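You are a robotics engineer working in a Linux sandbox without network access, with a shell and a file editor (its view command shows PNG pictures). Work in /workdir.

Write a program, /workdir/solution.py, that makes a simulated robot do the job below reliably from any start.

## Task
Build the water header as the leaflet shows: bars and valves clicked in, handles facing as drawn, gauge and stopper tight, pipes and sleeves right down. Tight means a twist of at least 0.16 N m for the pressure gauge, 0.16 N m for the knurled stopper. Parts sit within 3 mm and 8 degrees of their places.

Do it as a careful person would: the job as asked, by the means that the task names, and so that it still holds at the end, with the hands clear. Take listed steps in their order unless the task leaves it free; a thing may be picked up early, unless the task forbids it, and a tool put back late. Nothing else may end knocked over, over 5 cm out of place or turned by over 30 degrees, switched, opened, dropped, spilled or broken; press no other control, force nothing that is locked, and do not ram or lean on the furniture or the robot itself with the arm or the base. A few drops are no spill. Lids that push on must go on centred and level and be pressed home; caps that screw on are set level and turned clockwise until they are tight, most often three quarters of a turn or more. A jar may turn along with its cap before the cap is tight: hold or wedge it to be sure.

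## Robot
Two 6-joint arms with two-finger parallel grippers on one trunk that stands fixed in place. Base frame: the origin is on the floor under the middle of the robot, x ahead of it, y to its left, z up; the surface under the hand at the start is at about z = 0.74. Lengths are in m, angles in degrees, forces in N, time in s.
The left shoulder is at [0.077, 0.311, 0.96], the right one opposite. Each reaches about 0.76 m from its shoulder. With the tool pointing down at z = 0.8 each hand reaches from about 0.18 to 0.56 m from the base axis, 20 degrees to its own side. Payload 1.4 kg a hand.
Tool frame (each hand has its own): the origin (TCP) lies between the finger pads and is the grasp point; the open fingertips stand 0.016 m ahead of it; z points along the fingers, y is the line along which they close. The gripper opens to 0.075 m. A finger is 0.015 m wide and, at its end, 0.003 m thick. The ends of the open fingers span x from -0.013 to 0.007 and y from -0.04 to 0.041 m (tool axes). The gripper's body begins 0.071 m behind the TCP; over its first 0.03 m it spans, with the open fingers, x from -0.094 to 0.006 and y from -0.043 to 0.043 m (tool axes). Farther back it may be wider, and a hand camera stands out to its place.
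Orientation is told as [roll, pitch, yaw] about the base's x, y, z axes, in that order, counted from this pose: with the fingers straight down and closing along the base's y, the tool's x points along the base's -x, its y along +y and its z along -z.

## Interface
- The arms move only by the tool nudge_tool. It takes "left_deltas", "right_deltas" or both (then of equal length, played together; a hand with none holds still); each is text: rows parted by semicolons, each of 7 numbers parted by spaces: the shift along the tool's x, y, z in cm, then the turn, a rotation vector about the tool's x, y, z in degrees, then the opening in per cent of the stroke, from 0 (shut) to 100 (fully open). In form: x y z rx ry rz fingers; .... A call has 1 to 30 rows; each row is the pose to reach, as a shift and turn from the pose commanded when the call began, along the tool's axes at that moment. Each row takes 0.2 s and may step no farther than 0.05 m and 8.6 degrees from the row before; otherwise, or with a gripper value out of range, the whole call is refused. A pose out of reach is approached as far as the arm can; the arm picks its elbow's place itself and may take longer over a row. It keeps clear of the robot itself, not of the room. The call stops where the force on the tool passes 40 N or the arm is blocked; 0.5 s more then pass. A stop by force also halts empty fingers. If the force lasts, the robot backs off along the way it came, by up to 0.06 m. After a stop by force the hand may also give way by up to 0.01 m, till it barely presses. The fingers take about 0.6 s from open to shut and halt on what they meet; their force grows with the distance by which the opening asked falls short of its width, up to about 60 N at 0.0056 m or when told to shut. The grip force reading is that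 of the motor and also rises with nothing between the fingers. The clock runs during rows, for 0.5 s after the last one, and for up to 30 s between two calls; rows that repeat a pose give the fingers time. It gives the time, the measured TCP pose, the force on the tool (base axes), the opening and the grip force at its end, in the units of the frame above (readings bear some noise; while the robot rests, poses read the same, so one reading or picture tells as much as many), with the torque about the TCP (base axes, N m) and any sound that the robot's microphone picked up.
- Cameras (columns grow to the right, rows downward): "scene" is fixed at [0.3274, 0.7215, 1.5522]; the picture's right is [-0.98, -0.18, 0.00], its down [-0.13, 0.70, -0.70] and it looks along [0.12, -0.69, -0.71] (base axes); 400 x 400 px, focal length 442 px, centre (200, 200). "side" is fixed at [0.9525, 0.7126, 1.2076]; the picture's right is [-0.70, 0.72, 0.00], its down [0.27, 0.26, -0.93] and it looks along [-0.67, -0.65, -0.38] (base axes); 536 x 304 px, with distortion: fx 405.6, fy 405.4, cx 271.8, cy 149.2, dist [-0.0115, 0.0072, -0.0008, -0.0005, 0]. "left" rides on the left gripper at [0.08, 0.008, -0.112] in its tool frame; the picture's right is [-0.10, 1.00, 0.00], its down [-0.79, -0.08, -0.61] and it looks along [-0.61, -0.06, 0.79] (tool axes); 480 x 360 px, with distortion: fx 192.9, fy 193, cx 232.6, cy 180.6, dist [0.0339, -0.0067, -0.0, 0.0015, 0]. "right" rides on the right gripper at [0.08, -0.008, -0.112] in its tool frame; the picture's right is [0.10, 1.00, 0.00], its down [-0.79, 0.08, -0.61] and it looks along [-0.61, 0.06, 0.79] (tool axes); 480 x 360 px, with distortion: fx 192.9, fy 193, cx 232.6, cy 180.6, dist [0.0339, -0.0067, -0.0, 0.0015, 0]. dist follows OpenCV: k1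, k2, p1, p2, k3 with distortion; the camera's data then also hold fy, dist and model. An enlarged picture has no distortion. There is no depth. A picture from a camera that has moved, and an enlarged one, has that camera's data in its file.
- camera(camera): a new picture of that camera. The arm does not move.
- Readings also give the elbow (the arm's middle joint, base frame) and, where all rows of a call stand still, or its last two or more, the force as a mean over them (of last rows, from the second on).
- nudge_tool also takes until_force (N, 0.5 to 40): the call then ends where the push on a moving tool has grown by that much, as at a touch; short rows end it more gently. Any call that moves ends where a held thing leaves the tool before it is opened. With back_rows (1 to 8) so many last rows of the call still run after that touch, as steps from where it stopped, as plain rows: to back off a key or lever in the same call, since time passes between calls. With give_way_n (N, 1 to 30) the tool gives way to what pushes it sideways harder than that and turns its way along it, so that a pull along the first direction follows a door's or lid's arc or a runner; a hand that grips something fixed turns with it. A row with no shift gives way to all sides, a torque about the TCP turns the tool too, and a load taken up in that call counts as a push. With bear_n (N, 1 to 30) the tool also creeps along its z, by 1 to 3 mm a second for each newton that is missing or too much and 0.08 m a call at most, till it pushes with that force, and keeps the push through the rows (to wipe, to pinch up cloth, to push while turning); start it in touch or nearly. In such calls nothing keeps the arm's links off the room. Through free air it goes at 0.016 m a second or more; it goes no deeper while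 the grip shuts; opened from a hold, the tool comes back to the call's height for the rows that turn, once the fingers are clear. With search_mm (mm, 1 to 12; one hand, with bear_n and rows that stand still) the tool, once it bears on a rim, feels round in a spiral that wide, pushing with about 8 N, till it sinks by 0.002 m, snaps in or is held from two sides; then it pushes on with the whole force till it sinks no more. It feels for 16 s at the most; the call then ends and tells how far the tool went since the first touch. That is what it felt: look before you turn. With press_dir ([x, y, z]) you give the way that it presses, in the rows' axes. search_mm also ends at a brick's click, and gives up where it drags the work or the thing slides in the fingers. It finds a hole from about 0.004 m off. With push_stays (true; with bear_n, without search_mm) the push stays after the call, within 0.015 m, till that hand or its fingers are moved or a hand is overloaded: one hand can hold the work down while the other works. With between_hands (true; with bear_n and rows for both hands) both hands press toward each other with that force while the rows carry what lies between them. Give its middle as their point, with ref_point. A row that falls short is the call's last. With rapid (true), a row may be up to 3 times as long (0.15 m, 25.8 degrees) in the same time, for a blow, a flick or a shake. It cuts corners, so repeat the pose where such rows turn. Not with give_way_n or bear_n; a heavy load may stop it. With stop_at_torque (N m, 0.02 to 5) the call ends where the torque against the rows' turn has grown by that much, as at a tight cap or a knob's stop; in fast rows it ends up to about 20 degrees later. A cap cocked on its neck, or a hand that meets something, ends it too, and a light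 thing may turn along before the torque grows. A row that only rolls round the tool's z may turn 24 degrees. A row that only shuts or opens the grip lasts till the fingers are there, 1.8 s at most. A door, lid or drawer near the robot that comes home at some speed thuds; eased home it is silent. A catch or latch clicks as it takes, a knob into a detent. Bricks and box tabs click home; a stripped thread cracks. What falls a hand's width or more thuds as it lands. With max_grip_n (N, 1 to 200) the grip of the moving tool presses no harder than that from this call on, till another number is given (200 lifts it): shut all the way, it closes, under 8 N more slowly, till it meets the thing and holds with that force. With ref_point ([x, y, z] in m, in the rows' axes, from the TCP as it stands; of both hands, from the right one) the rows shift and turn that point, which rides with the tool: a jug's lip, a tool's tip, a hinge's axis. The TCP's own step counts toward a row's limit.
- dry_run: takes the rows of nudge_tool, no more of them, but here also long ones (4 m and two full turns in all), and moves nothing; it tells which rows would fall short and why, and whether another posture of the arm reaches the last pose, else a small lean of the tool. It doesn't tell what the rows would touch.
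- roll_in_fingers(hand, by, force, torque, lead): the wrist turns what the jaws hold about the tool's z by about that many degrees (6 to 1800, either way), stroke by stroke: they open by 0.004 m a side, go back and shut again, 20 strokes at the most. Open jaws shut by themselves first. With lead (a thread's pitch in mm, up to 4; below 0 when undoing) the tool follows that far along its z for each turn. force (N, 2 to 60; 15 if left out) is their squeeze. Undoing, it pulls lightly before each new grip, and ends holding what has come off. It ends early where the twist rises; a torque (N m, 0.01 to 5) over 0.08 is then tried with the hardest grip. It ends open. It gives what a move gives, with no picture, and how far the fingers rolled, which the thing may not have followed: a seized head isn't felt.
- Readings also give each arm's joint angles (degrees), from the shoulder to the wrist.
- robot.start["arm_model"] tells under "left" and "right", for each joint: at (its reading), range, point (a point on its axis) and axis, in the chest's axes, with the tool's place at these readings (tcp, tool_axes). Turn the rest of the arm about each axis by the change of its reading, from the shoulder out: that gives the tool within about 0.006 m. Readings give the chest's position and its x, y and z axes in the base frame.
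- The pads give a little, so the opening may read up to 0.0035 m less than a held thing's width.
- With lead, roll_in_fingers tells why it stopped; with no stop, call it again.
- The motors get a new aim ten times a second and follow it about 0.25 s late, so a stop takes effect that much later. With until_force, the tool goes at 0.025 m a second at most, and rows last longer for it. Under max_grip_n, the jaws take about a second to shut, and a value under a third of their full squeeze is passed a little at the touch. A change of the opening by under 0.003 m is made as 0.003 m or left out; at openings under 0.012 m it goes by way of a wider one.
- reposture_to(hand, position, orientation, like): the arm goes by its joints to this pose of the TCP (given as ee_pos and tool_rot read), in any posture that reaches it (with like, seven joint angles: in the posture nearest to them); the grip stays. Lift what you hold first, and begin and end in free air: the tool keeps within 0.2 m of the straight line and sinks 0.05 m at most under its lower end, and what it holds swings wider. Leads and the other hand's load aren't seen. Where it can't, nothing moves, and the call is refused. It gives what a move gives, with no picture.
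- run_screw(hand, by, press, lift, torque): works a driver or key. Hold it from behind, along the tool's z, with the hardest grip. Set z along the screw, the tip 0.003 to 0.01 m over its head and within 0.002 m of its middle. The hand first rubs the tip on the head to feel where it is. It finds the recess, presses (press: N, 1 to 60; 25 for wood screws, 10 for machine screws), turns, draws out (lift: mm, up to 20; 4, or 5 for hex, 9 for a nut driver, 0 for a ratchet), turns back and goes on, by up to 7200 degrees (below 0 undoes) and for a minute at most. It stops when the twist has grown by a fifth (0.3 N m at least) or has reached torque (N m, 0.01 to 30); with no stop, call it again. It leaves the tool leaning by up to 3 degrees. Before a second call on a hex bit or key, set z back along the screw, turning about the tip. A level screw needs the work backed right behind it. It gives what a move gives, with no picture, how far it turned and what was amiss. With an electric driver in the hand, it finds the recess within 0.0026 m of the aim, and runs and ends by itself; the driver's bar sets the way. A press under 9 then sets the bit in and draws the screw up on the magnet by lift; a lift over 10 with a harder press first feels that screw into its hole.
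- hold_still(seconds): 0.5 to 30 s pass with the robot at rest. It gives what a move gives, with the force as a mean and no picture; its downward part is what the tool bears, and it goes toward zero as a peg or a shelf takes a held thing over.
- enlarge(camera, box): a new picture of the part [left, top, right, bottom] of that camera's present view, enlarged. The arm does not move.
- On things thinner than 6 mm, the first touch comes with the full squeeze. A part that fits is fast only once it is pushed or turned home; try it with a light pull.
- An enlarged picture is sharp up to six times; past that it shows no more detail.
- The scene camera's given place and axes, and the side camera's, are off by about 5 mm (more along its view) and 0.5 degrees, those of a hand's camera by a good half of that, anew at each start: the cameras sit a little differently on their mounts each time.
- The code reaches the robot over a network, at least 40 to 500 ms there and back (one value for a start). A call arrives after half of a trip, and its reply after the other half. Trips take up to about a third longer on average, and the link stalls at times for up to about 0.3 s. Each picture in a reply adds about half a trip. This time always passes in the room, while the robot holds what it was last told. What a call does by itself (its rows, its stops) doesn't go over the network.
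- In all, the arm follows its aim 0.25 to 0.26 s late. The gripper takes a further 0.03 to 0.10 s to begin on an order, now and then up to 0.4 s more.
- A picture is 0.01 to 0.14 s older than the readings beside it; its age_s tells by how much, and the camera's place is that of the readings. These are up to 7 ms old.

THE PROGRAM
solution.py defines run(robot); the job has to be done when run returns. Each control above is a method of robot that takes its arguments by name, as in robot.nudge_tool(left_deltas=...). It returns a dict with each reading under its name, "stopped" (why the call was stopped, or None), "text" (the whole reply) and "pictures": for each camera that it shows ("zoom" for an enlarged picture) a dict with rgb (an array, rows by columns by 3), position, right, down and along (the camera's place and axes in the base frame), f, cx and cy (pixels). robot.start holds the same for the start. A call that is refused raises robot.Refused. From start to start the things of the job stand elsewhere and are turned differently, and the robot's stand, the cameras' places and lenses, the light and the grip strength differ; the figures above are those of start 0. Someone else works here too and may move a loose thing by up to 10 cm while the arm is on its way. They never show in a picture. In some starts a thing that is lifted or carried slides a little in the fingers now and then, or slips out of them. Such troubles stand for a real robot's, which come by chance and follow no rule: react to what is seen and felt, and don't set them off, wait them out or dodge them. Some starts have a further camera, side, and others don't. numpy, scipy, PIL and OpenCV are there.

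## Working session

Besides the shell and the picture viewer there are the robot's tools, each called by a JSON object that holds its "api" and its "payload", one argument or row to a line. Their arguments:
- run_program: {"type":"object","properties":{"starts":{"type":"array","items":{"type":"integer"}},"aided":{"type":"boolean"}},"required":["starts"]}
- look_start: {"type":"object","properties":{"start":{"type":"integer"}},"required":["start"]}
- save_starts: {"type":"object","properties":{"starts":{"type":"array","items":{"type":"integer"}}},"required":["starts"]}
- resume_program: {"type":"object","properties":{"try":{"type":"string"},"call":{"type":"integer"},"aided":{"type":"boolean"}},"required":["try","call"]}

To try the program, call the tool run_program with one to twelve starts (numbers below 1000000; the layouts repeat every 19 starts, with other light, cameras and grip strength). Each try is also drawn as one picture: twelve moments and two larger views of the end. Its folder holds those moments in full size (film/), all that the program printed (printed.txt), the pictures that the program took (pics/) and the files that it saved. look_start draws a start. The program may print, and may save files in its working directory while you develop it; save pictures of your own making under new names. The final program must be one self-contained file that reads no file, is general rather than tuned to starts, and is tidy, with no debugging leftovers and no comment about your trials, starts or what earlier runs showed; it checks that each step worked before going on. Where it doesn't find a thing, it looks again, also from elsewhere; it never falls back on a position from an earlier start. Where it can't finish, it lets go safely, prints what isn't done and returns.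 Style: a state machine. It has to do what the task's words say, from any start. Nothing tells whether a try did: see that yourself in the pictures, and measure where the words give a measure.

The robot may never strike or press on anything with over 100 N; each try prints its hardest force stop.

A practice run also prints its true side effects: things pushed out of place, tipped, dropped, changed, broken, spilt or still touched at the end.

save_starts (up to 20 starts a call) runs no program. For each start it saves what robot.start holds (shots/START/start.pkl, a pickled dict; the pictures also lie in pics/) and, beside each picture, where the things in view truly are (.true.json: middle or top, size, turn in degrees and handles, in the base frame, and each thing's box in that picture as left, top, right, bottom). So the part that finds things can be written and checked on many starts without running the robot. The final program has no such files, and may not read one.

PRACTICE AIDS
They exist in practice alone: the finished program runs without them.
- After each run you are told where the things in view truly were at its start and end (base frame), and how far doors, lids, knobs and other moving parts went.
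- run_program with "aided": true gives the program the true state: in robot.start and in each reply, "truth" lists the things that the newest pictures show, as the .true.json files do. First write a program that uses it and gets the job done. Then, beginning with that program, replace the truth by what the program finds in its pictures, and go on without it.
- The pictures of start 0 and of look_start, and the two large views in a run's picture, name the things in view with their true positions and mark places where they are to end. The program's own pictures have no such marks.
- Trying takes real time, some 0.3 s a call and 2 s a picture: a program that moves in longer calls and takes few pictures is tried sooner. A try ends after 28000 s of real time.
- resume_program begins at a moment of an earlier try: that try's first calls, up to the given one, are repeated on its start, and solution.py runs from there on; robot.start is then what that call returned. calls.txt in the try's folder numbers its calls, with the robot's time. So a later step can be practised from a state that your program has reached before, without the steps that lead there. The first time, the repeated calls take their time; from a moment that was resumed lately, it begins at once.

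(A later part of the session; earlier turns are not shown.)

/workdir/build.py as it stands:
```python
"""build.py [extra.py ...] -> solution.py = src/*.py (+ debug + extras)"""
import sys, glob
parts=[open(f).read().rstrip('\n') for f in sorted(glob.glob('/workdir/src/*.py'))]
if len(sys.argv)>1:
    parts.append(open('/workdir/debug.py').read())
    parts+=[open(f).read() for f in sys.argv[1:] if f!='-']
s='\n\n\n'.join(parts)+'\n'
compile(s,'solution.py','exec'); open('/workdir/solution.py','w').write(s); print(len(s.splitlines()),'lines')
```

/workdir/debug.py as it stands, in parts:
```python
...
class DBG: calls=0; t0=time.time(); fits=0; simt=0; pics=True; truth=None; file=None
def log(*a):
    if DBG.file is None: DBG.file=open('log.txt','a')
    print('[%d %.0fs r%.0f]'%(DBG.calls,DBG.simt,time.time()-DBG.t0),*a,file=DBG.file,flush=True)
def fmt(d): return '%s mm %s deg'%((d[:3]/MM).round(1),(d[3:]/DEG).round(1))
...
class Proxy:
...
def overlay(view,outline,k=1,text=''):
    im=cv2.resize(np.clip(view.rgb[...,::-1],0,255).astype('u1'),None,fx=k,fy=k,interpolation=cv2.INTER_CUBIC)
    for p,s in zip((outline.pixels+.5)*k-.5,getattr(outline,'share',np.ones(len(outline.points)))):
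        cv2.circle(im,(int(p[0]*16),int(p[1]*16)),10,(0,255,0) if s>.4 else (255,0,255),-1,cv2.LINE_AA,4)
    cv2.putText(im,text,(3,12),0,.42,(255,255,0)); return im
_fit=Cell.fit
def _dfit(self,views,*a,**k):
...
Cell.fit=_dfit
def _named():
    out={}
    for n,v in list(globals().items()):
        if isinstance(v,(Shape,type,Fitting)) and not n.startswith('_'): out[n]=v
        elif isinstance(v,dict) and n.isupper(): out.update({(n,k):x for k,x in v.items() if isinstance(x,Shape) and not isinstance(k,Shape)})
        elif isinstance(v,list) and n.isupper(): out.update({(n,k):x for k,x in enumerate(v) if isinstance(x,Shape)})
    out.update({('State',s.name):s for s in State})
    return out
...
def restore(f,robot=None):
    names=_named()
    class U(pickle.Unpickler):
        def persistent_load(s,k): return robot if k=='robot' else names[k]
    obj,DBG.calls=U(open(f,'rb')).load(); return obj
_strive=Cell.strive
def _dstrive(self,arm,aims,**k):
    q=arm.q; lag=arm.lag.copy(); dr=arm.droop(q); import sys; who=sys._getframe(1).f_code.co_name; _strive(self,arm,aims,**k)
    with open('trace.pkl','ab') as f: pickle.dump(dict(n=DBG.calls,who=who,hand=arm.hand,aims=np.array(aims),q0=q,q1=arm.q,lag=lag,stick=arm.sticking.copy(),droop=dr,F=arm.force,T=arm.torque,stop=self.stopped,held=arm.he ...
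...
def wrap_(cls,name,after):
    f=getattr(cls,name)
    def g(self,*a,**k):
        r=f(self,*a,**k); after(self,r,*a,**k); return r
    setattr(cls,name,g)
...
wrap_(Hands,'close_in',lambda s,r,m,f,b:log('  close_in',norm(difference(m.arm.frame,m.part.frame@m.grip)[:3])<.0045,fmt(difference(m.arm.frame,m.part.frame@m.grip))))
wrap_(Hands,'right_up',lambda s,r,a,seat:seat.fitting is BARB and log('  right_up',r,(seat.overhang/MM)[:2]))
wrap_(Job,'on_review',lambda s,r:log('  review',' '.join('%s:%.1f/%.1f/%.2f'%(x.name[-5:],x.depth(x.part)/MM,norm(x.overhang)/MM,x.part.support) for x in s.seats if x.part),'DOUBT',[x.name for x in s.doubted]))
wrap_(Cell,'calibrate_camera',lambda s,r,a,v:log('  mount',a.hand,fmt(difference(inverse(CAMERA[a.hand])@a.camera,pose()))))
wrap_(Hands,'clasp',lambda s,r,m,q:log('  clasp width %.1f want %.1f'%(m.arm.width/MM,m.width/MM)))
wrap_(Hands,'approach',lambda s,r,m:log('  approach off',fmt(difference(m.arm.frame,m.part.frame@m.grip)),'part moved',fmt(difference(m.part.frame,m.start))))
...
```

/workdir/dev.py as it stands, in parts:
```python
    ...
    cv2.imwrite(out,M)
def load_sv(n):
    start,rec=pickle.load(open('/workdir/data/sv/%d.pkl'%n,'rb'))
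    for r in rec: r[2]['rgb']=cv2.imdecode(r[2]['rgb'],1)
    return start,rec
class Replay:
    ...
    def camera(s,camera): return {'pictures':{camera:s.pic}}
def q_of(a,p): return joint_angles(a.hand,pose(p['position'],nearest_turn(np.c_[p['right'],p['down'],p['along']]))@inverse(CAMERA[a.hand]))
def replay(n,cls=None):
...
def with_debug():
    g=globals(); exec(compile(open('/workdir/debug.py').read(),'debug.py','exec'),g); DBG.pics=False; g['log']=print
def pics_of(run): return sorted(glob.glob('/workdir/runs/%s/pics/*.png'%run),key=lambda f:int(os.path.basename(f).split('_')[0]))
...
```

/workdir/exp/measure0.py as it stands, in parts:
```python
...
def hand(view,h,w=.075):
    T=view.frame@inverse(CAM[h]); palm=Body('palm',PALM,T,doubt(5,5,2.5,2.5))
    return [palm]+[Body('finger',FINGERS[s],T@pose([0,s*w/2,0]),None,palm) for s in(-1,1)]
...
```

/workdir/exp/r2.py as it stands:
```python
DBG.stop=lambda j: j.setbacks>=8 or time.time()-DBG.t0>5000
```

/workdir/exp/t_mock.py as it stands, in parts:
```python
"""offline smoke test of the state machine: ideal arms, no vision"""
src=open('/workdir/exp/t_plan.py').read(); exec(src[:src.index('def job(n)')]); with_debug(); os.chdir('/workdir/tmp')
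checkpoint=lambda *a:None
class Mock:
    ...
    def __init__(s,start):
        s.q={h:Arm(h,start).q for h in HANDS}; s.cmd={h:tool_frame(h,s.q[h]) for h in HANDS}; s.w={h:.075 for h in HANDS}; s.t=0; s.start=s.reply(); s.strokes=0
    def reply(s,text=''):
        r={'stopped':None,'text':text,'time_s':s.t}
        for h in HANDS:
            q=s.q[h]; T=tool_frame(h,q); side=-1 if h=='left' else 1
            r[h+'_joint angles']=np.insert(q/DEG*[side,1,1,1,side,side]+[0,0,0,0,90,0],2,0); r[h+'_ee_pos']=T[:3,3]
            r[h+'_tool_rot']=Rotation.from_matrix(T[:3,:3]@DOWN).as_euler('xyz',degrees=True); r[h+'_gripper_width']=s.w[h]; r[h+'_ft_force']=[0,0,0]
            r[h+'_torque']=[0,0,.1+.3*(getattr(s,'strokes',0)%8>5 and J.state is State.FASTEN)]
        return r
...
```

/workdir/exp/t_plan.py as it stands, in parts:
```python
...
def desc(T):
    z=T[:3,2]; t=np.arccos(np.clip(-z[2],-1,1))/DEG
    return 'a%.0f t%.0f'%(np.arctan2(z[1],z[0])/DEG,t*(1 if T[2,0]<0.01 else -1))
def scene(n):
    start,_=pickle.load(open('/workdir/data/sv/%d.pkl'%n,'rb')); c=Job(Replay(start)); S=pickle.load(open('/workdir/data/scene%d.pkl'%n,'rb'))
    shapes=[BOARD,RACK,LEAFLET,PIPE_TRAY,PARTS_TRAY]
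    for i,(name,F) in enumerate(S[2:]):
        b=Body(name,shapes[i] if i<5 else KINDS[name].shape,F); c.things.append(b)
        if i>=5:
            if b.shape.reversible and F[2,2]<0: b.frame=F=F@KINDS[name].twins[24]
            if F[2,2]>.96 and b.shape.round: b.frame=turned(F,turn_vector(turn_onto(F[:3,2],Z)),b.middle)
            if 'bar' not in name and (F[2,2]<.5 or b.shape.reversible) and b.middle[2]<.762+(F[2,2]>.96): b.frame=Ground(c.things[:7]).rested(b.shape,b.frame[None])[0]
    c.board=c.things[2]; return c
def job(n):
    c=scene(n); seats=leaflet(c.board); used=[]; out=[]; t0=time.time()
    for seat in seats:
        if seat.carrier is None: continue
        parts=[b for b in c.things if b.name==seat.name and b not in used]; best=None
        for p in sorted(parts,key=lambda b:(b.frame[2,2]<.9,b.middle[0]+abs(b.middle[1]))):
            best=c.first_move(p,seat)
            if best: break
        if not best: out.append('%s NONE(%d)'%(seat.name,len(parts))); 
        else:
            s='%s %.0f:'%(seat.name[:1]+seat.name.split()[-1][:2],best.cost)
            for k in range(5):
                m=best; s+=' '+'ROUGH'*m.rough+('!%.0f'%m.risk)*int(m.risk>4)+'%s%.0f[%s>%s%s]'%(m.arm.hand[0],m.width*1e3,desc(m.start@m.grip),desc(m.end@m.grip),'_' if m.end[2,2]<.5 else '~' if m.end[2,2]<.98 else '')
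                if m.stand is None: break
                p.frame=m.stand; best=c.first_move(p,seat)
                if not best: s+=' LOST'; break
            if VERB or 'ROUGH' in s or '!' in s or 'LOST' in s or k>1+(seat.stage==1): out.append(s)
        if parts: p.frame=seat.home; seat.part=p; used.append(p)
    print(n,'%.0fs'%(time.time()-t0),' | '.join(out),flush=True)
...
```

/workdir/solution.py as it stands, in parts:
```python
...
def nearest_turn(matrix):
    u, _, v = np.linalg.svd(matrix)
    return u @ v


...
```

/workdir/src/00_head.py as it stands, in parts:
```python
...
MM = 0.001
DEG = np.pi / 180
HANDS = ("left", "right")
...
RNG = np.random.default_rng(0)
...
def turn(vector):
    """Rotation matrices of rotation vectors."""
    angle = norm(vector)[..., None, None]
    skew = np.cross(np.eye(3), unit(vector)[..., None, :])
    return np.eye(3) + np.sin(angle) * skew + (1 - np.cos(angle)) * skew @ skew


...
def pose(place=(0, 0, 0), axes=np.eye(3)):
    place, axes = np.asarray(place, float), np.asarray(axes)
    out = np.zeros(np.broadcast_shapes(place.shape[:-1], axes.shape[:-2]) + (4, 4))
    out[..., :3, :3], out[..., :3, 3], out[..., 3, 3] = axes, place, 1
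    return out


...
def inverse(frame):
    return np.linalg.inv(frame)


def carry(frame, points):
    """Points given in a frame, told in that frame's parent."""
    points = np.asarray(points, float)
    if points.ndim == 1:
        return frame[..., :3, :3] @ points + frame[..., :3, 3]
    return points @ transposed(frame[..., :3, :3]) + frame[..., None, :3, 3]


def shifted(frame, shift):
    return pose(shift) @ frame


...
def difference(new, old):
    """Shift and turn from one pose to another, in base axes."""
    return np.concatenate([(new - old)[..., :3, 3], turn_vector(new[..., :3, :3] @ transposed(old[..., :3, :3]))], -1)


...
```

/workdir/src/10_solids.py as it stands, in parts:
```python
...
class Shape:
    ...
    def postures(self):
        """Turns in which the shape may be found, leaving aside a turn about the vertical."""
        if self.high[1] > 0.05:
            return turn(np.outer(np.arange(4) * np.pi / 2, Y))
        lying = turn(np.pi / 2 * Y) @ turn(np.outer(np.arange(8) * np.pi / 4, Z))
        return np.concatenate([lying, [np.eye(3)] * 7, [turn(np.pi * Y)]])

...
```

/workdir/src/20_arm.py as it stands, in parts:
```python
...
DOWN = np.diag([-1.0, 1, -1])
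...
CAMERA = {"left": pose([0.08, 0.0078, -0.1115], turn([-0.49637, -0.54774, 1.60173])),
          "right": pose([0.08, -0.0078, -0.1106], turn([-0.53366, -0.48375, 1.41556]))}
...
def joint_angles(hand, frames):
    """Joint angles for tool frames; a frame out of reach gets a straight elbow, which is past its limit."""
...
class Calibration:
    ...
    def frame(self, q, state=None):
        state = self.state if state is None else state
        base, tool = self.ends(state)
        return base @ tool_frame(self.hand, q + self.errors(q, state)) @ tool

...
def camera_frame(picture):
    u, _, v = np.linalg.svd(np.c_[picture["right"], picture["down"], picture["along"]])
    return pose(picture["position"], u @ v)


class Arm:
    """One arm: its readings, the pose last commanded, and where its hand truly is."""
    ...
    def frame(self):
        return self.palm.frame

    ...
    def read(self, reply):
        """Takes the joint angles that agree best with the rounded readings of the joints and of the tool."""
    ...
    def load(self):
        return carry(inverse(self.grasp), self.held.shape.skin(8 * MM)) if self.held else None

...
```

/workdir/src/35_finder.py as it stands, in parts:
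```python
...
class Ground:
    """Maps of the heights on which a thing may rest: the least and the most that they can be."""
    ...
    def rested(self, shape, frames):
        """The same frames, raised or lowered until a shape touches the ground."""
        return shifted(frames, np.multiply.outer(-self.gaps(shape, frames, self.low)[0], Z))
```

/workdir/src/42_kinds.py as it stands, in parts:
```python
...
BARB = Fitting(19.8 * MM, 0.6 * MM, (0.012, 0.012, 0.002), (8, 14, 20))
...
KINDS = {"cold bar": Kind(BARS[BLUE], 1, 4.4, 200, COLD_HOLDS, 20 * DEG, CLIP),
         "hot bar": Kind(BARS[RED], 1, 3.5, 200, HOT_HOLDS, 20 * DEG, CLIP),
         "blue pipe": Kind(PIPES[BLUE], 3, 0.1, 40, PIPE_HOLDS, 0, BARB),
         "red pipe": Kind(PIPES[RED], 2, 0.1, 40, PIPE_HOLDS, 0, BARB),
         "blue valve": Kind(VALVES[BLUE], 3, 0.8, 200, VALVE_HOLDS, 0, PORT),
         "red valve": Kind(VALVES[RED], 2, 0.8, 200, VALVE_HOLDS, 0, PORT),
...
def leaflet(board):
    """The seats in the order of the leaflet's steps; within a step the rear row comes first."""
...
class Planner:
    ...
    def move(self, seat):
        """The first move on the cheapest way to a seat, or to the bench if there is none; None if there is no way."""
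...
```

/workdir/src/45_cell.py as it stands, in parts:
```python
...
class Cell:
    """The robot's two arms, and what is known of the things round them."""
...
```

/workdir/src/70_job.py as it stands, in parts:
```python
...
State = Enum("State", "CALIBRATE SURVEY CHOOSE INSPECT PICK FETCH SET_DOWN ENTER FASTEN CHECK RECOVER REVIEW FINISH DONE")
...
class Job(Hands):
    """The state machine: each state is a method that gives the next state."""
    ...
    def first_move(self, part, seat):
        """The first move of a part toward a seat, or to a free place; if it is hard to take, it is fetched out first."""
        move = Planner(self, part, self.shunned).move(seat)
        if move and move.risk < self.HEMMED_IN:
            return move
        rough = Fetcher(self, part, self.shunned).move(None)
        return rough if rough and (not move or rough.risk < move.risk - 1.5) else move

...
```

```bash
cd /workdir && cat ed.py && python - <<'EOF'
s=open('debug.py').read()
a=s.index('_fit=Cell.fit'); b=s.index('def _named')
s=s[:a]+'''_fit=Cell.fit_once
def _dfit(self,views,*a,**k):
    T=[x.frame for x in self.arms]; t=time.time(); f=_fit(self,views,*a,**k); out=[]; retry=a[-1]==3.0
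    for i,(view,o) in enumerate(zip(views,f.outlines)):
        if DBG.pics:
            os.makedirs('fit',exist_ok=True); cv2.imwrite('fit/%04d_%d%s.jpg'%(DBG.calls,i,'r'*retry),overlay(view,o,1,''))
        out.append('%.2f/%d'%((o.share*o.length).sum()/(o.length.sum()+1e-9),len(o.points)))
    if DBG.fitlog or retry: log('   refit %.2f>%.2f'%(DBG.weak,f.weakest) if retry else '   fit',*[x.hand[0]+' '+fmt(difference(x.frame,t0))+(' held %.2f'%x.held.support if x.held else '') for x,t0 in zip(self.arms,T) if x.palm in f.slots],'sup',*out,'%.1fs'%(time.time()-t))
    DBG.weak=f.weakest
    return f
Cell.fit_once=_dfit
_catch=Arm.catch_up
def _dcatch(self,picture):
    q=self.q; _catch(self,picture)
    if abs(self.q-q).max()>.3*DEG: log('   crept',self.hand,(self.q-q)/DEG)
Arm.catch_up=_dcatch
'''+s[b:]
s=s.replace("wrap_(Hands,'right_up',lambda s,r,a,seat:seat.fitting is BARB and log('  right_up',r,(seat.overhang/MM)[:2]))","wrap_(Hands,'right_up',lambda s,r,a,seat:log('  right_up',(seat.overhang/MM)[:2]))")
s=s.replace("wrap_(Hands,'clasp',lambda s,r,m,q:log('  clasp width %.1f want %.1f'%(m.arm.width/MM,m.width/MM)))","wrap_(Cell,'grip',lambda s,r,a,o,*f:o==0 and s.state is State.PICK and log('  clasp width %.1f want %.1f'%(a.width/MM,s.move.width/MM)))")
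s=s.replace("    obj,DBG.calls=U(open(f,'rb')).load(); return obj","    obj,DBG.calls=U(open(f,'rb')).load()\n    for a in obj.arms:\n        if not hasattr(a,'told'): a.told=CAMERA[a.hand]\n    return obj")
open('debug.py','w').write(s)
s=open('dev.py').read()
s=s.replace("def q_of(a,p): return joint_angles(a.hand,pose(p['position'],nearest_turn(np.c_[p['right'],p['down'],p['along']]))@inverse(CAMERA[a.hand]))","def q_of(a,p): return joint_angles(a.hand,camera_frame(p)@inverse(a.told))")
s=s.replace("    for r in rec: r[2]['rgb']=cv2.imdecode(r[2]['rgb'],1)\n    return start,rec","    for r in rec: r[2]['rgb']=cv2.imdecode(r[2]['rgb'],1)\n    return with_pics(start),rec")
s=s.replace("def load_sv(n):","""def with_pics(start):
    start=dict(start)
    if 'left' not in start.get('pictures',{}):
        start['pictures']={}
        for h in HANDS:
            F=pose(start[h+'_ee_pos'],Rotation.from_euler('xyz',start[h+'_tool_rot'],degrees=True).as_matrix()@DOWN)@CAMERA[h]
            start['pictures'][h]=dict(position=F[:3,3],right=F[:3,0],down=F[:3,1],along=F[:3,2])
    return start
def load_sv(n):""")
open('dev.py','w').write(s)
s=open('exp/t_plan.py').read()
s=s.replace("c=Job(Replay(start))","c=Job(Replay(with_pics(start)))"); open('exp/t_plan.py','w').write(s)
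s=open('exp/t_mock.py').read()
s=s.replace("s.start=s.reply();","s.start=with_pics(s.reply());"); open('exp/t_mock.py','w').write(s)
EOF
sed -n 1,60p src/20_arm.py; ./T exp/t_mock.py 3 7
```

```text
def sub(f,a,b,n=1):
    f='/workdir/'+f; s=open(f).read(); assert a in s,(f,a); open(f,'w').write(s.replace(a,b) if n==0 else s.replace(a,b,n))
def between(f,a,b,new):
    f='/workdir/'+f; s=open(f).read(); i=s.index(a); j=s.index(b,i+1) if b else len(s); open(f,'w').write(s[:i]+new+s[j:])
# ---------------------------------------------------------------- arms

SHOULDER = {"left": np.array([0.06, 0.3, 0.96]), "right": np.array([0.06, -0.3, 0.96])}
LENGTHS, OUTSET, BEND = np.array([0.264, 0.25224, 0.074]), 0.02, np.arctan2(0.06, 0.245)
WRIST_TO_TCP = np.array([0.044, 0, 0.1663])
LOWEST, HIGHEST = np.array([[-148, -88, 22, -88, -88, -118], [148, 118, 175, 88, 88, 118]]) * DEG
DRAG = np.array([0.42, 1.4, 0.8, 0.9, 0.78, 0.72]) * DEG
STICKING = np.array([0.45, 2.5, 1.6, 1.35, 1.0, 1.0]) * DEG
TAP_GAIN = np.array([1.0, 1.0, 0.8, 1.4, 2.3, 2.3])
TAP_SCATTER = np.array([0.12, 0.2, 0.4, 0.14, 0.09, 0.12]) * DEG
STIFFNESS = np.array([80.0, 80, 80, 10, 10, 10])
DOWN = np.diag([-1.0, 1, -1])
STROKE = 0.075
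CAMERA = {"left": pose([0.08, 0.0078, -0.1115], turn([-0.49637, -0.54774, 1.60173])),
          "right": pose([0.08, -0.0078, -0.1106], turn([-0.53366, -0.48375, 1.41556]))}


def link_slopes(q):
    return np.cumsum(q[..., 1:4], -1) - [0, BEND, 0]


def link_frames(hand, q):
    """Frames of the upper arm, the forearm, the wrist and the tool for joint angles q."""
    swing, slopes = turn(q[..., :1] * Z), link_slopes(q)
    upper, fore, wrist = (swing @ turn(slopes[..., i, None] * Y) for i in range(3))
    shoulder = SHOULDER[hand] + OUTSET * swing[..., 0]
    elbow = shoulder + LENGTHS[0] * upper[..., 2]
    centre = elbow + LENGTHS[1] * fore[..., 2] + LENGTHS[2] * wrist[..., 2]
    tool = wrist @ turn(q[..., 4:5] * X) @ turn(q[..., 5:] * Z)
    return pose(shoulder, upper), pose(elbow, fore), pose(centre, wrist), pose(centre + tool @ WRIST_TO_TCP, tool)


def tool_frame(hand, q):
    return link_frames(hand, q)[3]


def joint_angles(hand, frames):
    """Joint angles for tool frames; a frame out of reach gets a straight elbow, which is past its limit."""
    axes = frames[..., :3, :3]
    centre = frames[..., :3, 3] - axes @ WRIST_TO_TCP - SHOULDER[hand]
    swing = np.arctan2(centre[..., 1], centre[..., 0])
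    axes = turn(-swing[..., None] * Z) @ axes
    pitch = np.arctan2(axes[..., 0, 2], axes[..., 2, 2]) % (2 * np.pi)
    out = norm(centre[..., :2]) - OUTSET - LENGTHS[2] * np.sin(pitch)
    up = centre[..., 2] - LENGTHS[2] * np.cos(pitch)
    upper, fore = LENGTHS[:2]
    elbow = np.arccos(np.clip((out ** 2 + up ** 2 - upper ** 2 - fore ** 2) / (2 * upper * fore), -1, 1))
    lift = np.arctan2(out, up) - np.arctan2(fore * np.sin(elbow), upper + fore * np.cos(elbow))
    return np.stack([swing, lift, elbow + BEND, pitch - lift - elbow - BEND,
                     np.arcsin(np.clip(-axes[..., 1, 2], -1, 1)), np.arctan2(axes[..., 1, 0], axes[..., 1, 1])], -1)


def slack(q):
    """How far the joints are from their nearest limit; a nearly straight elbow counts for less, as it adds little reach."""
    worth = np.where(np.arange(6) == 2, np.clip(q / (56 * DEG), 0.3, 1), 1)
    return np.minimum((q - LOWEST) * worth, HIGHEST - q).min(-1)


def leaning(place, azimuth, tilt):
    """A tool frame whose fingers lean from straight down by tilt, towards an azimuth."""
the header is built
the header is built
3 done 19 setbacks 0 sim 1325 real 58
7 done 19 setbacks 0 sim 1602 real 108
```

```bash
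cd /workdir && cat > exp/t_flip.py <<'EOF'
src=open('/workdir/exp/t_plan.py').read(); exec(src[:src.index('def job(n)')])
def test(n):
    out=[]
    for name in ('gauge','stopper'):
        for pi in range(1,len(KINDS[name].shape.postures)):
            c=scene(n); seats=leaflet(c.board)
            for seat in seats[:2]:
                p=[b for b in c.things if b.name==seat.name][0]; p.frame=seat.home; seat.part=p
            seat=[s for s in seats if s.name==name][0]; p=[b for b in c.things if b.name==name][0]
            P=p.shape.postures[pi]
            F=pose(p.frame[:3,3],turn(Z*RNG.uniform(0,6))@P); F=shifted(F,(p.middle-carry(F,p.shape.middle))*[1,1,0])
            p.frame=Ground(c.things[:7]).rested(p.shape,F[None])[0]
            t0=time.time(); best=c.first_move(p,seat); s='%s z%.1f:'%(name,P[2,2])
            for k in range(5):
                if not best: s+=' LOST'; break
                m=best; s+=' '+'ROUGH'*m.rough+('!%.0f'%m.risk)*int(m.risk>4)+'%s%.0f[%s>%s z%.1f]'%(m.arm.hand[0],m.cost,desc(m.start@m.grip),desc(m.end@m.grip),m.end[2,2])
                if m.stand is None: break
                p.frame=m.stand; best=c.first_move(p,seat)
            out.append(s+' %.0fs'%(time.time()-t0))
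    print(n,'\n   '.join(out),flush=True)
for n in map(int,sys.argv[1:]): test(n)
EOF
./T exp/t_flip.py 0 3 4 9
```

```text
0 gauge z0.0: r6[a-10 t10>a60 t10 z0.0] l2[a60 t-40>a-17 t50 z1.0] 4s
   gauge z0.0: r8[a-172 t0>a150 t0 z0.0] l2[a60 t-40>a-17 t50 z1.0] 3s
   gauge z0.0: r7[a-10 t0>a150 t0 z0.0] l2[a60 t-40>a-17 t50 z1.0] 4s
   gauge z0.0: r6[a-19 t10>a60 t10 z0.0] r2[a-120 t-40>a43 t50 z1.0] 4s
   gauge z0.0: r6[a-40 t50>a-75 t-40 z1.0] r0[a30 t5>a43 t5 z1.0] 5s
   gauge z0.0: r6[a1 t10>a60 t10 z0.0] l2[a60 t-40>a-17 t50 z1.0] 3s
   gauge z0.0: r8[a-82 t33>a90 t30 z0.0] r2[a-90 t-40>a43 t50 z1.0] 4s
   gauge z1.0: r1[a-13 t25>a43 t25 z1.0] 1s
   gauge z1.0: r1[a-7 t15>a43 t15 z1.0] 1s
   gauge z1.0: r1[a-3 t20>a43 t20 z1.0] 1s
   gauge z1.0: r1[a-14 t25>a43 t25 z1.0] 1s
   gauge z1.0: r1[a-10 t20>a43 t20 z1.0] 1s
   gauge z1.0: r1[a-5 t20>a43 t20 z1.0] 1s
   gauge z1.0: r1[a-11 t20>a43 t20 z1.0] 1s
   gauge z-1.0: r11[a-22 t50>a-90 t-40 z0.0] r2[a90 t-40>a43 t50 z1.0] 5s
   stopper z0.0: r9[a51 t0>a180 t0 z0.0] r3[a90 t-35>a43 t55 z1.0] 4s
   stopper z0.0: r9[a33 t0>a180 t0 z0.0] r4[a90 t-35>a43 t55 z1.0] 3s
   stopper z0.0: r9[a33 t0>a180 t0 z0.0] r3[a90 t-35>a43 t55 z1.0] 3s
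   stopper z0.0: r6[a43 t-30>a43 t60 z1.0] 1s
   stopper z0.0: r9[a12 t5>a60 t5 z0.0] r3[a-120 t-35>a43 t55 z1.0] 3s
   stopper z0.0: r9[a-167 t0>a-30 t0 z0.0] r3[a-120 t-35>a43 t55 z1.0] 3s
   stopper z0.0: r8[a-94 t50>a-60 t-40 z1.0] r1[a45 t25>a43 t25 z1.0] 6s
   stopper z1.0: r4[a-17 t25>a43 t25 z1.0] 1s
   stopper z1.0: r4[a-19 t25>a43 t25 z1.0] 1s
   stopper z1.0: r4[a-19 t25>a43 t25 z1.0] 1s
   stopper z1.0: r4[a-12 t25>a43 t25 z1.0] 1s
   stopper z1.0: r4[a-16 t25>a43 t25 z1.0] 1s
   stopper z1.0: r4[a-19 t25>a43 t25 z1.0] 1s
   stopper z1.0: r4[a-14 t25>a43 t25 z1.0] 1s
   stopper z-1.0: !5r18[a-81 t50>a-90 t-40 z0.0] r3[a90 t-35>a43 t55 z1.0] 5s
   gauge z0.0: !5r11[a-52 t52>a60 t50 z0.0] l2[a-120 t-40>a-16 t50 z1.0] 4s
   gauge z0.0: r7[a-41 t47>a-75 t-45 z1.0] r0[a30 t10>a44 t10 z1.0] 5s
   gauge z0.0: r9[a49 t47>a60 t45 z0.0] l2[a-120 t-40>a-16 t50 z1.0] 4s
   gauge z0.0: r7[a-25 t45>a60 t45 z0.0] l2[a-120 t-40>a-16 t50 z1.0] 3s
   gauge z0.0: r8[a19 t42>a60 t40 z0.0] l2[a-120 t-40>a-16 t50 z1.0] 3s
   gauge z0.0: r7[a5 t45>a60 t45 z0.0] l2[a-120 t-40>a-16 t50 z1.0] 4s
   gauge z1.0: r1[a4 t40>a44 t40 z1.0] 1s
   gauge z1.0: r1[a1 t40>a44 t40 z1.0] 1s
   gauge z1.0: r1[a4 t40>a44 t40 z1.0] 1s
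   gauge z1.0: r1[a9 t40>a44 t40 z1.0] 1s
   gauge z1.0: r1[a1 t40>a44 t40 z1.0] 1s
   gauge z1.0: r1[a3 t40>a44 t40 z1.0] 1s
   gauge z1.0: r1[a5 t40>a44 t40 z1.0] 1s
   gauge z-1.0: r15[a8 t45>a-90 t-45 z0.0] r2[a90 t-40>a44 t50 z1.0] 5s
   stopper z0.0: r9[a-25 t5>a90 t5 z0.0] r4[a90 t-35>a29 t55 z1.0] 3s
   stopper z0.0: r9[a-177 t0>a-30 t0 z0.0] r3[a-120 t-35>a29 t55 z1.0] 4s
   stopper z0.0: r9[a34 t10>a60 t10 z0.0] r3[a-120 t-35>a29 t55 z1.0] 4s
   stopper z0.0: r9[a51 t5>a90 t5 z0.0] r4[a90 t-35>a29 t55 z1.0] 4s
   stopper z0.0: !4r8[a-76 t-33>a29 t60 z1.0] 3s
   stopper z0.0: !5r9[a41 t-33>a29 t60 z1.0] 3s
   stopper z0.0: r9[a41 t10>a60 t10 z0.0] r3[a-120 t-35>a29 t55 z1.0] 3s
   stopper z1.0: r4[a-3 t30>a44 t30 z1.0] 1s
   stopper z1.0: r4[a-5 t30>a44 t30 z1.0] 1s
   stopper z1.0: r4[a-4 t30>a44 t30 z1.0] 1s
   stopper z1.0: r4[a-11 t30>a44 t30 z1.0] 1s
   stopper z1.0: r4[a-8 t30>a44 t30 z1.0] 1s
   stopper z1.0: r4[a-3 t30>a44 t30 z1.0] 1s
   stopper z1.0: r4[a-4 t30>a44 t30 z1.0] 1s
   stopper z-1.0: ROUGHr4[a0 t10>a30 t10 z-1.0] !5r18[a80 t50>a-90 t-40 z0.0] r4[a90 t-35>a29 t55 z1.0] 13s
   gauge z0.0: r8[a36 t55>a-105 t-35 z1.0] r0[a15 t10>a44 t10 z1.0] 5s
   gauge z0.0: ROUGH!6r10[a15 t50>a75 t50 z0.0] l2[a-171 t-35>a-16 t55 z1.0] 2s
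   gauge z0.0: ROUGH!6r9[a0 t50>a60 t50 z0.0] l6[a57 t0>a30 t0 z0.0] r2[a-60 t-40>a44 t50 z1.0] 5s
   gauge z0.0: ROUGH!6r10[a15 t50>a75 t50 z0.0] l2[a-153 t-35>a-16 t55 z1.0] 2s
   gauge z0.0: r8[a8 t47>a-75 t-45 z1.0] r0[a30 t10>a44 t10 z1.0] 5s
   gauge z0.0: ROUGH!5r8[a0 t50>a60 t50 z0.0] r6[a-6 t-25>a29 t65 z1.0] 2s
   gauge z1.0: r4[a8 t50>a44 t50 z1.0] 1s
   gauge z1.0: r4[a9 t50>a44 t50 z1.0] 1s
   gauge z1.0: r4[a-6 t55>a44 t55 z1.0] 1s
   gauge z1.0: r3[a-5 t55>a44 t55 z1.0] 1s
   gauge z1.0: r4[a34 t55>a44 t55 z1.0] 1s
   gauge z1.0: r4[a34 t55>a44 t55 z1.0] 1s
   gauge z1.0: r3[a-3 t55>a44 t55 z1.0] 1s
   gauge z-1.0: ROUGH!4r6[a0 t50>a60 t50 z-1.0] r12[a66 t50>a-90 t-40 z0.0] r2[a90 t-40>a44 t50 z1.0] 7s
   stopper z0.0: ROUGH!6r9[a-0 t50>a60 t50 z0.0] l9[a50 t0>a30 t0 z0.0] r3[a-60 t-35>a29 t55 z1.0] 5s
   stopper z0.0: ROUGH!4r7[a15 t50>a75 t50 z0.0] l9[a126 t0>a30 t0 z0.0] r4[a-60 t-35>a29 t55 z1.0] 9s
   stopper z0.0: ROUGH!6r9[a-0 t50>a60 t50 z0.0] l9[a-94 t0>a-120 t0 z0.0] r4[a150 t-35>a29 t55 z1.0] 5s
   stopper z0.0: ROUGH!5r9[a-0 t50>a60 t50 z0.0] l9[a99 t0>a30 t0 z0.0] r3[a-60 t-35>a29 t55 z1.0] 4s
   stopper z0.0: ROUGH!6r9[a-0 t50>a60 t50 z0.0] l9[a-87 t0>a-120 t0 z0.0] r4[a150 t-35>a29 t55 z1.0] 5s
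   stopper z0.0: ROUGH!6r10[a0 t50>a60 t50 z0.0] l5[a-86 t-35>a-1 t55 z1.0] 4s
   stopper z0.0: ROUGH!6r9[a-0 t50>a60 t50 z0.0] l9[a-98 t0>a-120 t0 z0.0] r4[a150 t-35>a29 t55 z1.0] 5s
   stopper z1.0: r4[a1 t50>a44 t50 z1.0] 0s
   stopper z1.0: r5[a2 t55>a29 t55 z1.0] 0s
   stopper z1.0: r4[a-1 t50>a44 t50 z1.0] 0s
   stopper z1.0: r5[a4 t55>a29 t55 z1.0] 0s
   stopper z1.0: r5[a12 t55>a29 t55 z1.0] 0s
   stopper z1.0: r5[a12 t55>a29 t55 z1.0] 0s
   stopper z1.0: r4[a1 t50>a44 t50 z1.0] 0s
   stopper z-1.0: !6r19[a-2 t50>a-90 t-40 z0.0] r4[a90 t-35>a29 t55 z1.0] 6s
   gauge z0.0: r7[a50 t20>a60 t20 z0.0] l2[a-120 t-40>a-15 t50 z1.0] 4s
   gauge z0.0: r7[a-45 t20>a90 t20 z0.0] l2[a90 t-40>a-15 t50 z1.0] 4s
   gauge z0.0: r6[a30 t20>a60 t20 z0.0] l2[a-120 t-40>a-15 t50 z1.0] 4s
   gauge z0.0: r6[a75 t-33>a45 t60 z1.0] 1s
   gauge z0.0: r7[a75 t20>a90 t20 z0.0] l2[a90 t-40>a-15 t50 z1.0] 4s
   gauge z0.0: r6[a19 t20>a60 t20 z0.0] l2[a-120 t-40>a-15 t50 z1.0] 4s
   gauge z1.0: r1[a17 t15>a45 t15 z1.0] 1s
   gauge z1.0: r1[a21 t15>a45 t15 z1.0] 1s
   gauge z1.0: r1[a13 t15>a45 t15 z1.0] 1s
   gauge z1.0: r1[a11 t15>a45 t15 z1.0] 1s
   gauge z1.0: r1[a10 t15>a45 t15 z1.0] 1s
   gauge z1.0: r1[a12 t15>a45 t15 z1.0] 1s
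   gauge z1.0: r1[a10 t15>a45 t15 z1.0] 1s
   gauge z-1.0: r12[a83 t50>a-90 t-40 z0.0] r2[a90 t-40>a45 t50 z1.0] 6s
   stopper z0.0: r10[a12 t15>a60 t15 z0.0] l4[a-120 t-35>a15 t55 z1.0] 4s
   stopper z0.0: r9[a-6 t10>a90 t10 z0.0] l4[a90 t-35>a15 t55 z1.0] 4s
   stopper z0.0: r10[a-35 t15>a60 t15 z0.0] l4[a-120 t-35>a15 t55 z1.0] 3s
   stopper z0.0: r10[a37 t10>a90 t10 z0.0] l4[a90 t-35>a15 t55 z1.0] 3s
   stopper z0.0: r10[a-29 t10>a90 t10 z0.0] l4[a90 t-35>a15 t55 z1.0] 4s
   stopper z0.0: r10[a6 t0>a-30 t0 z0.0] l4[a-120 t-35>a15 t55 z1.0] 5s
   stopper z0.0: r10[a34 t15>a60 t15 z0.0] l4[a-120 t-35>a15 t55 z1.0] 3s
   stopper z1.0: r4[a7 t35>a45 t35 z1.0] 1s
   stopper z1.0: r4[a0 t35>a45 t35 z1.0] 1s
   stopper z1.0: r4[a-1 t35>a45 t35 z1.0] 1s
   stopper z1.0: r4[a-1 t35>a45 t35 z1.0] 1s
   stopper z1.0: r4[a6 t35>a45 t35 z1.0] 1s
   stopper z1.0: r4[a0 t35>a45 t35 z1.0] 1s
   stopper z1.0: r4[a0 t35>a45 t35 z1.0] 1s
   stopper z-1.0: !5r17[a79 t55>a-90 t-35 z0.0] r5[a90 t-35>a30 t55 z1.0] 7s
3 gauge z0.0: ROUGH!5r9[a15 t50>a45 t50 z0.0] l6[a-61 t5>a-60 t5 z0.0] l2[a120 t-40>a-16 t50 z1.0] 6s
4 gauge z0.0: !4r10[a-49 t47>a-75 t-45 z1.0] r0[a30 t10>a44 t10 z1.0] 5s
9 gauge z0.0: r6[a29 t20>a60 t20 z0.0] l2[a-120 t-40>a-15 t50 z1.0] 4s
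```

```bash
cd /workdir && python build.py exp/r2.py && rm -rf bak/047 && cp -r src bak/047
```

```text
3125 lines
```

{"api": "run_program", "payload": {
  "starts": [47,42,57,51],
  "aided": true
}}

```text
start 47: the program ran to its end; ended at 2574 s after 1741 calls; force stops 0; side effects: mf pipe2 is still touched; picture: runs/047_start47/film.png
truly, at the start (base frame, m): blue pipe stub middle [0.45, 0.53, 0.796], turned -64.0 degrees; copper sleeve middle [0.438, -0.335, 0.764], turned -137.0 degrees; blue pipe stub middle [0.472, 0.485, 0.796], turned -64.0 degrees; copper sleeve middle [0.425, -0.27, 0.764], turned -90.0 degrees; blue pipe stub middle [0.494, 0.439, 0.796], turned -64.0 degrees; copper sleeve middle [0.425, -0.22, 0.764], turned -90.0 degrees; red pipe stub middle [0.516, 0.394, 0.796], turned -64.0 degrees; copper sleeve middle [0.425, -0.17, 0.764], turned -90.0 degrees; red pipe stub middle [0.537, 0.349, 0.796], turned -64.0 degrees; copper sleeve middle [0.425, -0.12, 0.764], turned -90.0 degrees; cold water bar middle [0.362, 0.319, 0.77], turned -70.0 degrees; blue handled valve middle [0.458, -0.067, 0.774], turned -165.0 degrees; blue handled valve middle [0.494, -0.17, 0.778], turned -90.0 degrees; blue handled valve middle [0.494, -0.22, 0.778], turned -90.0 degrees; hot water bar middle [0.461, 0.377, 0.77], turned -55.0 degrees; red handled valve middle [0.494, -0.27, 0.778], turned -90.0 degrees
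truly, at the end (base frame, m): blue pipe stub middle [0.46, 0.17, 0.878], turned -153.0 degrees; copper sleeve middle [0.438, -0.335, 0.764], turned -137.0 degrees; blue pipe stub middle [0.46, 0.12, 0.878], turned 163.0 degrees; copper sleeve middle [0.425, -0.27, 0.764], turned -90.0 degrees; blue pipe stub middle [0.459, 0.068, 0.898], turned -129.0 degrees; copper sleeve middle [0.425, -0.22, 0.764], turned -90.0 degrees; red pipe stub middle [0.516, 0.395, 0.796], turned -64.0 degrees; copper sleeve middle [0.425, -0.17, 0.764], turned -90.0 degrees; red pipe stub middle [0.538, 0.35, 0.796], turned -67.0 degrees; copper sleeve middle [0.425, -0.12, 0.764], turned -90.0 degrees; cold water bar middle [0.46, 0.098, 0.783], turned -90.0 degrees; blue handled valve middle [0.455, 0.071, 0.824], turned -91.0 degrees; blue handled valve middle [0.454, 0.17, 0.824], turned -90.0 degrees; blue handled valve middle [0.454, 0.12, 0.824], turned -90.0 degrees; hot water bar middle [0.482, 0.386, 0.77], turned -63.0 degrees; red handled valve middle [0.494, -0.27, 0.778], turned -90.0 degrees
setback: the blue valve has slipped from the hand
setback: the hot bar has slipped from the hand
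setback: the fingers don't get round the blue valve
setback: the blue valve isn't in its seat
setback: list.remove(x): x not in list
setback: the blue pipe jams
setback: the blue pipe doesn't go into its seat
setback: the blue pipe doesn't go into its seat

start 42: the program ran to its end; ended at 3588 s after 2295 calls; force stops 0; side effects: none; picture: runs/047_start42/film.png
truly, at the start (base frame, m): blue pipe stub middle [0.592, 0.501, 0.796], turned -89.0 degrees; copper sleeve middle [0.414, -0.39, 0.764], turned -86.0 degrees; blue pipe stub middle [0.593, 0.451, 0.796], turned -89.0 degrees; copper sleeve middle [0.411, -0.34, 0.764], turned -86.0 degrees; blue pipe stub middle [0.594, 0.401, 0.796], turned -89.0 degrees; copper sleeve middle [0.408, -0.29, 0.764], turned -86.0 degrees; red pipe stub middle [0.594, 0.351, 0.796], turned -89.0 degrees; copper sleeve middle [0.405, -0.24, 0.764], turned -86.0 degrees; red pipe stub middle [0.595, 0.301, 0.796], turned -89.0 degrees; copper sleeve middle [0.451, -0.13, 0.748], turned 7.0 degrees; cold water bar middle [0.34, 0.387, 0.762], turned -42.0 degrees; blue handled valve middle [0.47, -0.186, 0.778], turned -86.0 degrees; blue handled valve middle [0.474, -0.236, 0.778], turned -86.0 degrees; blue handled valve middle [0.477, -0.286, 0.778], turned -86.0 degrees; hot water bar middle [0.52, 0.332, 0.77], turned 96.0 degrees; red handled valve middle [0.48, -0.336, 0.778], turned -86.0 degrees
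truly, at the end (base frame, m): blue pipe stub middle [0.46, 0.02, 0.878], turned -93.0 degrees; copper sleeve middle [0.46, 0.021, 0.846], turned -32.0 degrees; blue pipe stub middle [0.46, 0.069, 0.878], turned -121.0 degrees; copper sleeve middle [0.552, 0.045, 0.866], turned -43.0 degrees; blue pipe stub middle [0.46, 0.12, 0.878], turned -121.0 degrees; copper sleeve middle [0.46, 0.12, 0.846], turned -31.0 degrees; red pipe stub middle [0.552, 0.045, 0.898], turned -92.0 degrees; copper sleeve middle [0.552, 0.095, 0.866], turned -43.0 degrees; red pipe stub middle [0.552, 0.094, 0.898], turned -122.0 degrees; copper sleeve middle [0.46, 0.069, 0.846], turned -32.0 degrees; cold water bar middle [0.46, 0.048, 0.783], turned -90.0 degrees; blue handled valve middle [0.454, 0.02, 0.824], turned -90.0 degrees; blue handled valve middle [0.454, 0.07, 0.824], turned -91.0 degrees; blue handled valve middle [0.454, 0.12, 0.824], turned -91.0 degrees; hot water bar middle [0.552, 0.048, 0.803], turned -90.0 degrees; red handled valve middle [0.546, 0.095, 0.844], turned -91.0 degrees
setback: the right arm was stopped on its way
setback: the sleeve doesn't go into its seat
the header is built

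start 57: the program ran to its end; ended at 3159 s after 2473 calls; force stops 0; side effects: none; picture: runs/047_start57/film.png
truly, at the start (base frame, m): blue pipe stub middle [0.454, 0.39, 0.796], turned -82.0 degrees; copper sleeve middle [0.349, -0.457, 0.764], turned -96.0 degrees; blue pipe stub middle [0.461, 0.34, 0.796], turned -82.0 degrees; copper sleeve middle [0.354, -0.407, 0.764], turned -96.0 degrees; blue pipe stub middle [0.468, 0.291, 0.796], turned -82.0 degrees; copper sleeve middle [0.359, -0.358, 0.764], turned -96.0 degrees; red pipe stub middle [0.475, 0.241, 0.796], turned -82.0 degrees; copper sleeve middle [0.364, -0.308, 0.764], turned -96.0 degrees; red pipe stub middle [0.482, 0.192, 0.796], turned -82.0 degrees; copper sleeve middle [0.369, -0.258, 0.764], turned -96.0 degrees; cold water bar middle [0.235, 0.232, 0.763], turned 138.0 degrees; blue handled valve middle [0.488, -0.188, 0.76], turned -3.0 degrees; blue handled valve middle [0.433, -0.315, 0.778], turned -96.0 degrees; blue handled valve middle [0.428, -0.364, 0.778], turned -96.0 degrees; hot water bar middle [0.404, 0.194, 0.77], turned -66.0 degrees; red handled valve middle [0.423, -0.414, 0.778], turned -96.0 degrees
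truly, at the end (base frame, m): blue pipe stub middle [0.46, 0.07, 0.878], turned 170.0 degrees; copper sleeve middle [0.46, -0.029, 0.846], turned -42.0 degrees; blue pipe stub middle [0.46, -0.03, 0.878], turned -71.0 degrees; copper sleeve middle [0.552, 0.044, 0.866], turned -11.0 degrees; blue pipe stub middle [0.46, 0.02, 0.878], turned -126.0 degrees; copper sleeve middle [0.46, 0.069, 0.846], turned -40.0 degrees; red pipe stub middle [0.551, -0.005, 0.899], turned -90.0 degrees; copper sleeve middle [0.46, 0.02, 0.846], turned -37.0 degrees; red pipe stub middle [0.552, 0.045, 0.898], turned -128.0 degrees; copper sleeve middle [0.551, -0.004, 0.867], turned -60.0 degrees; cold water bar middle [0.46, -0.002, 0.783], turned -90.0 degrees; blue handled valve middle [0.454, -0.03, 0.824], turned -90.0 degrees; blue handled valve middle [0.454, 0.07, 0.824], turned -89.0 degrees; blue handled valve middle [0.454, 0.02, 0.824], turned -89.0 degrees; hot water bar middle [0.552, -0.002, 0.803], turned -90.0 degrees; red handled valve middle [0.546, 0.045, 0.844], turned -90.0 degrees
setback: the fingers didn't close on the blue valve as they should
setback: the fingers didn't close on the blue valve as they should
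setback: the sleeve doesn't go into its seat
the header is built

start 51: the program ran to its end; ended at 2361 s after 1889 calls; force stops 0; side effects: none; picture: runs/047_start51/film.png
truly, at the start (base frame, m): blue pipe stub middle [0.521, 0.483, 0.796], turned -81.0 degrees; copper sleeve middle [0.401, -0.347, 0.764], turned -91.0 degrees; blue pipe stub middle [0.529, 0.433, 0.796], turned -81.0 degrees; copper sleeve middle [0.402, -0.297, 0.764], turned -91.0 degrees; blue pipe stub middle [0.537, 0.384, 0.796], turned -81.0 degrees; copper sleeve middle [0.403, -0.247, 0.764], turned -91.0 degrees; red pipe stub middle [0.544, 0.335, 0.796], turned -81.0 degrees; copper sleeve middle [0.404, -0.197, 0.764], turned -91.0 degrees; red pipe stub middle [0.552, 0.285, 0.796], turned -81.0 degrees; copper sleeve middle [0.419, -0.118, 0.763], turned -140.0 degrees; cold water bar middle [0.321, 0.38, 0.764], turned 65.0 degrees; blue handled valve middle [0.473, -0.149, 0.778], turned -91.0 degrees; blue handled valve middle [0.473, -0.199, 0.778], turned -91.0 degrees; blue handled valve middle [0.472, -0.249, 0.778], turned -91.0 degrees; hot water bar middle [0.438, 0.442, 0.77], turned -95.0 degrees; red handled valve middle [0.471, -0.299, 0.778], turned -91.0 degrees
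truly, at the end (base frame, m): blue pipe stub middle [0.46, 0.12, 0.878], turned -151.0 degrees; copper sleeve middle [0.462, 0.02, 0.846], turned -51.0 degrees; blue pipe stub middle [0.462, 0.02, 0.878], turned -171.0 degrees; copper sleeve middle [0.46, 0.12, 0.846], turned -61.0 degrees; blue pipe stub middle [0.46, 0.07, 0.878], turned -83.0 degrees; copper sleeve middle [0.552, 0.096, 0.866], turned -23.0 degrees; red pipe stub middle [0.551, 0.045, 0.898], turned -110.0 degrees; copper sleeve middle [0.551, 0.045, 0.866], turned -77.0 degrees; red pipe stub middle [0.552, 0.096, 0.898], turned -123.0 degrees; copper sleeve middle [0.46, 0.07, 0.846], turned -67.0 degrees; cold water bar middle [0.46, 0.048, 0.783], turned -90.0 degrees; blue handled valve middle [0.454, 0.12, 0.824], turned -91.0 degrees; blue handled valve middle [0.454, 0.07, 0.824], turned -92.0 degrees; blue handled valve middle [0.454, 0.02, 0.824], turned -91.0 degrees; hot water bar middle [0.552, 0.048, 0.803], turned -90.0 degrees; red handled valve middle [0.546, 0.095, 0.844], turned -90.0 degrees
setback: the hot bar doesn't show where it should
the header is built
```

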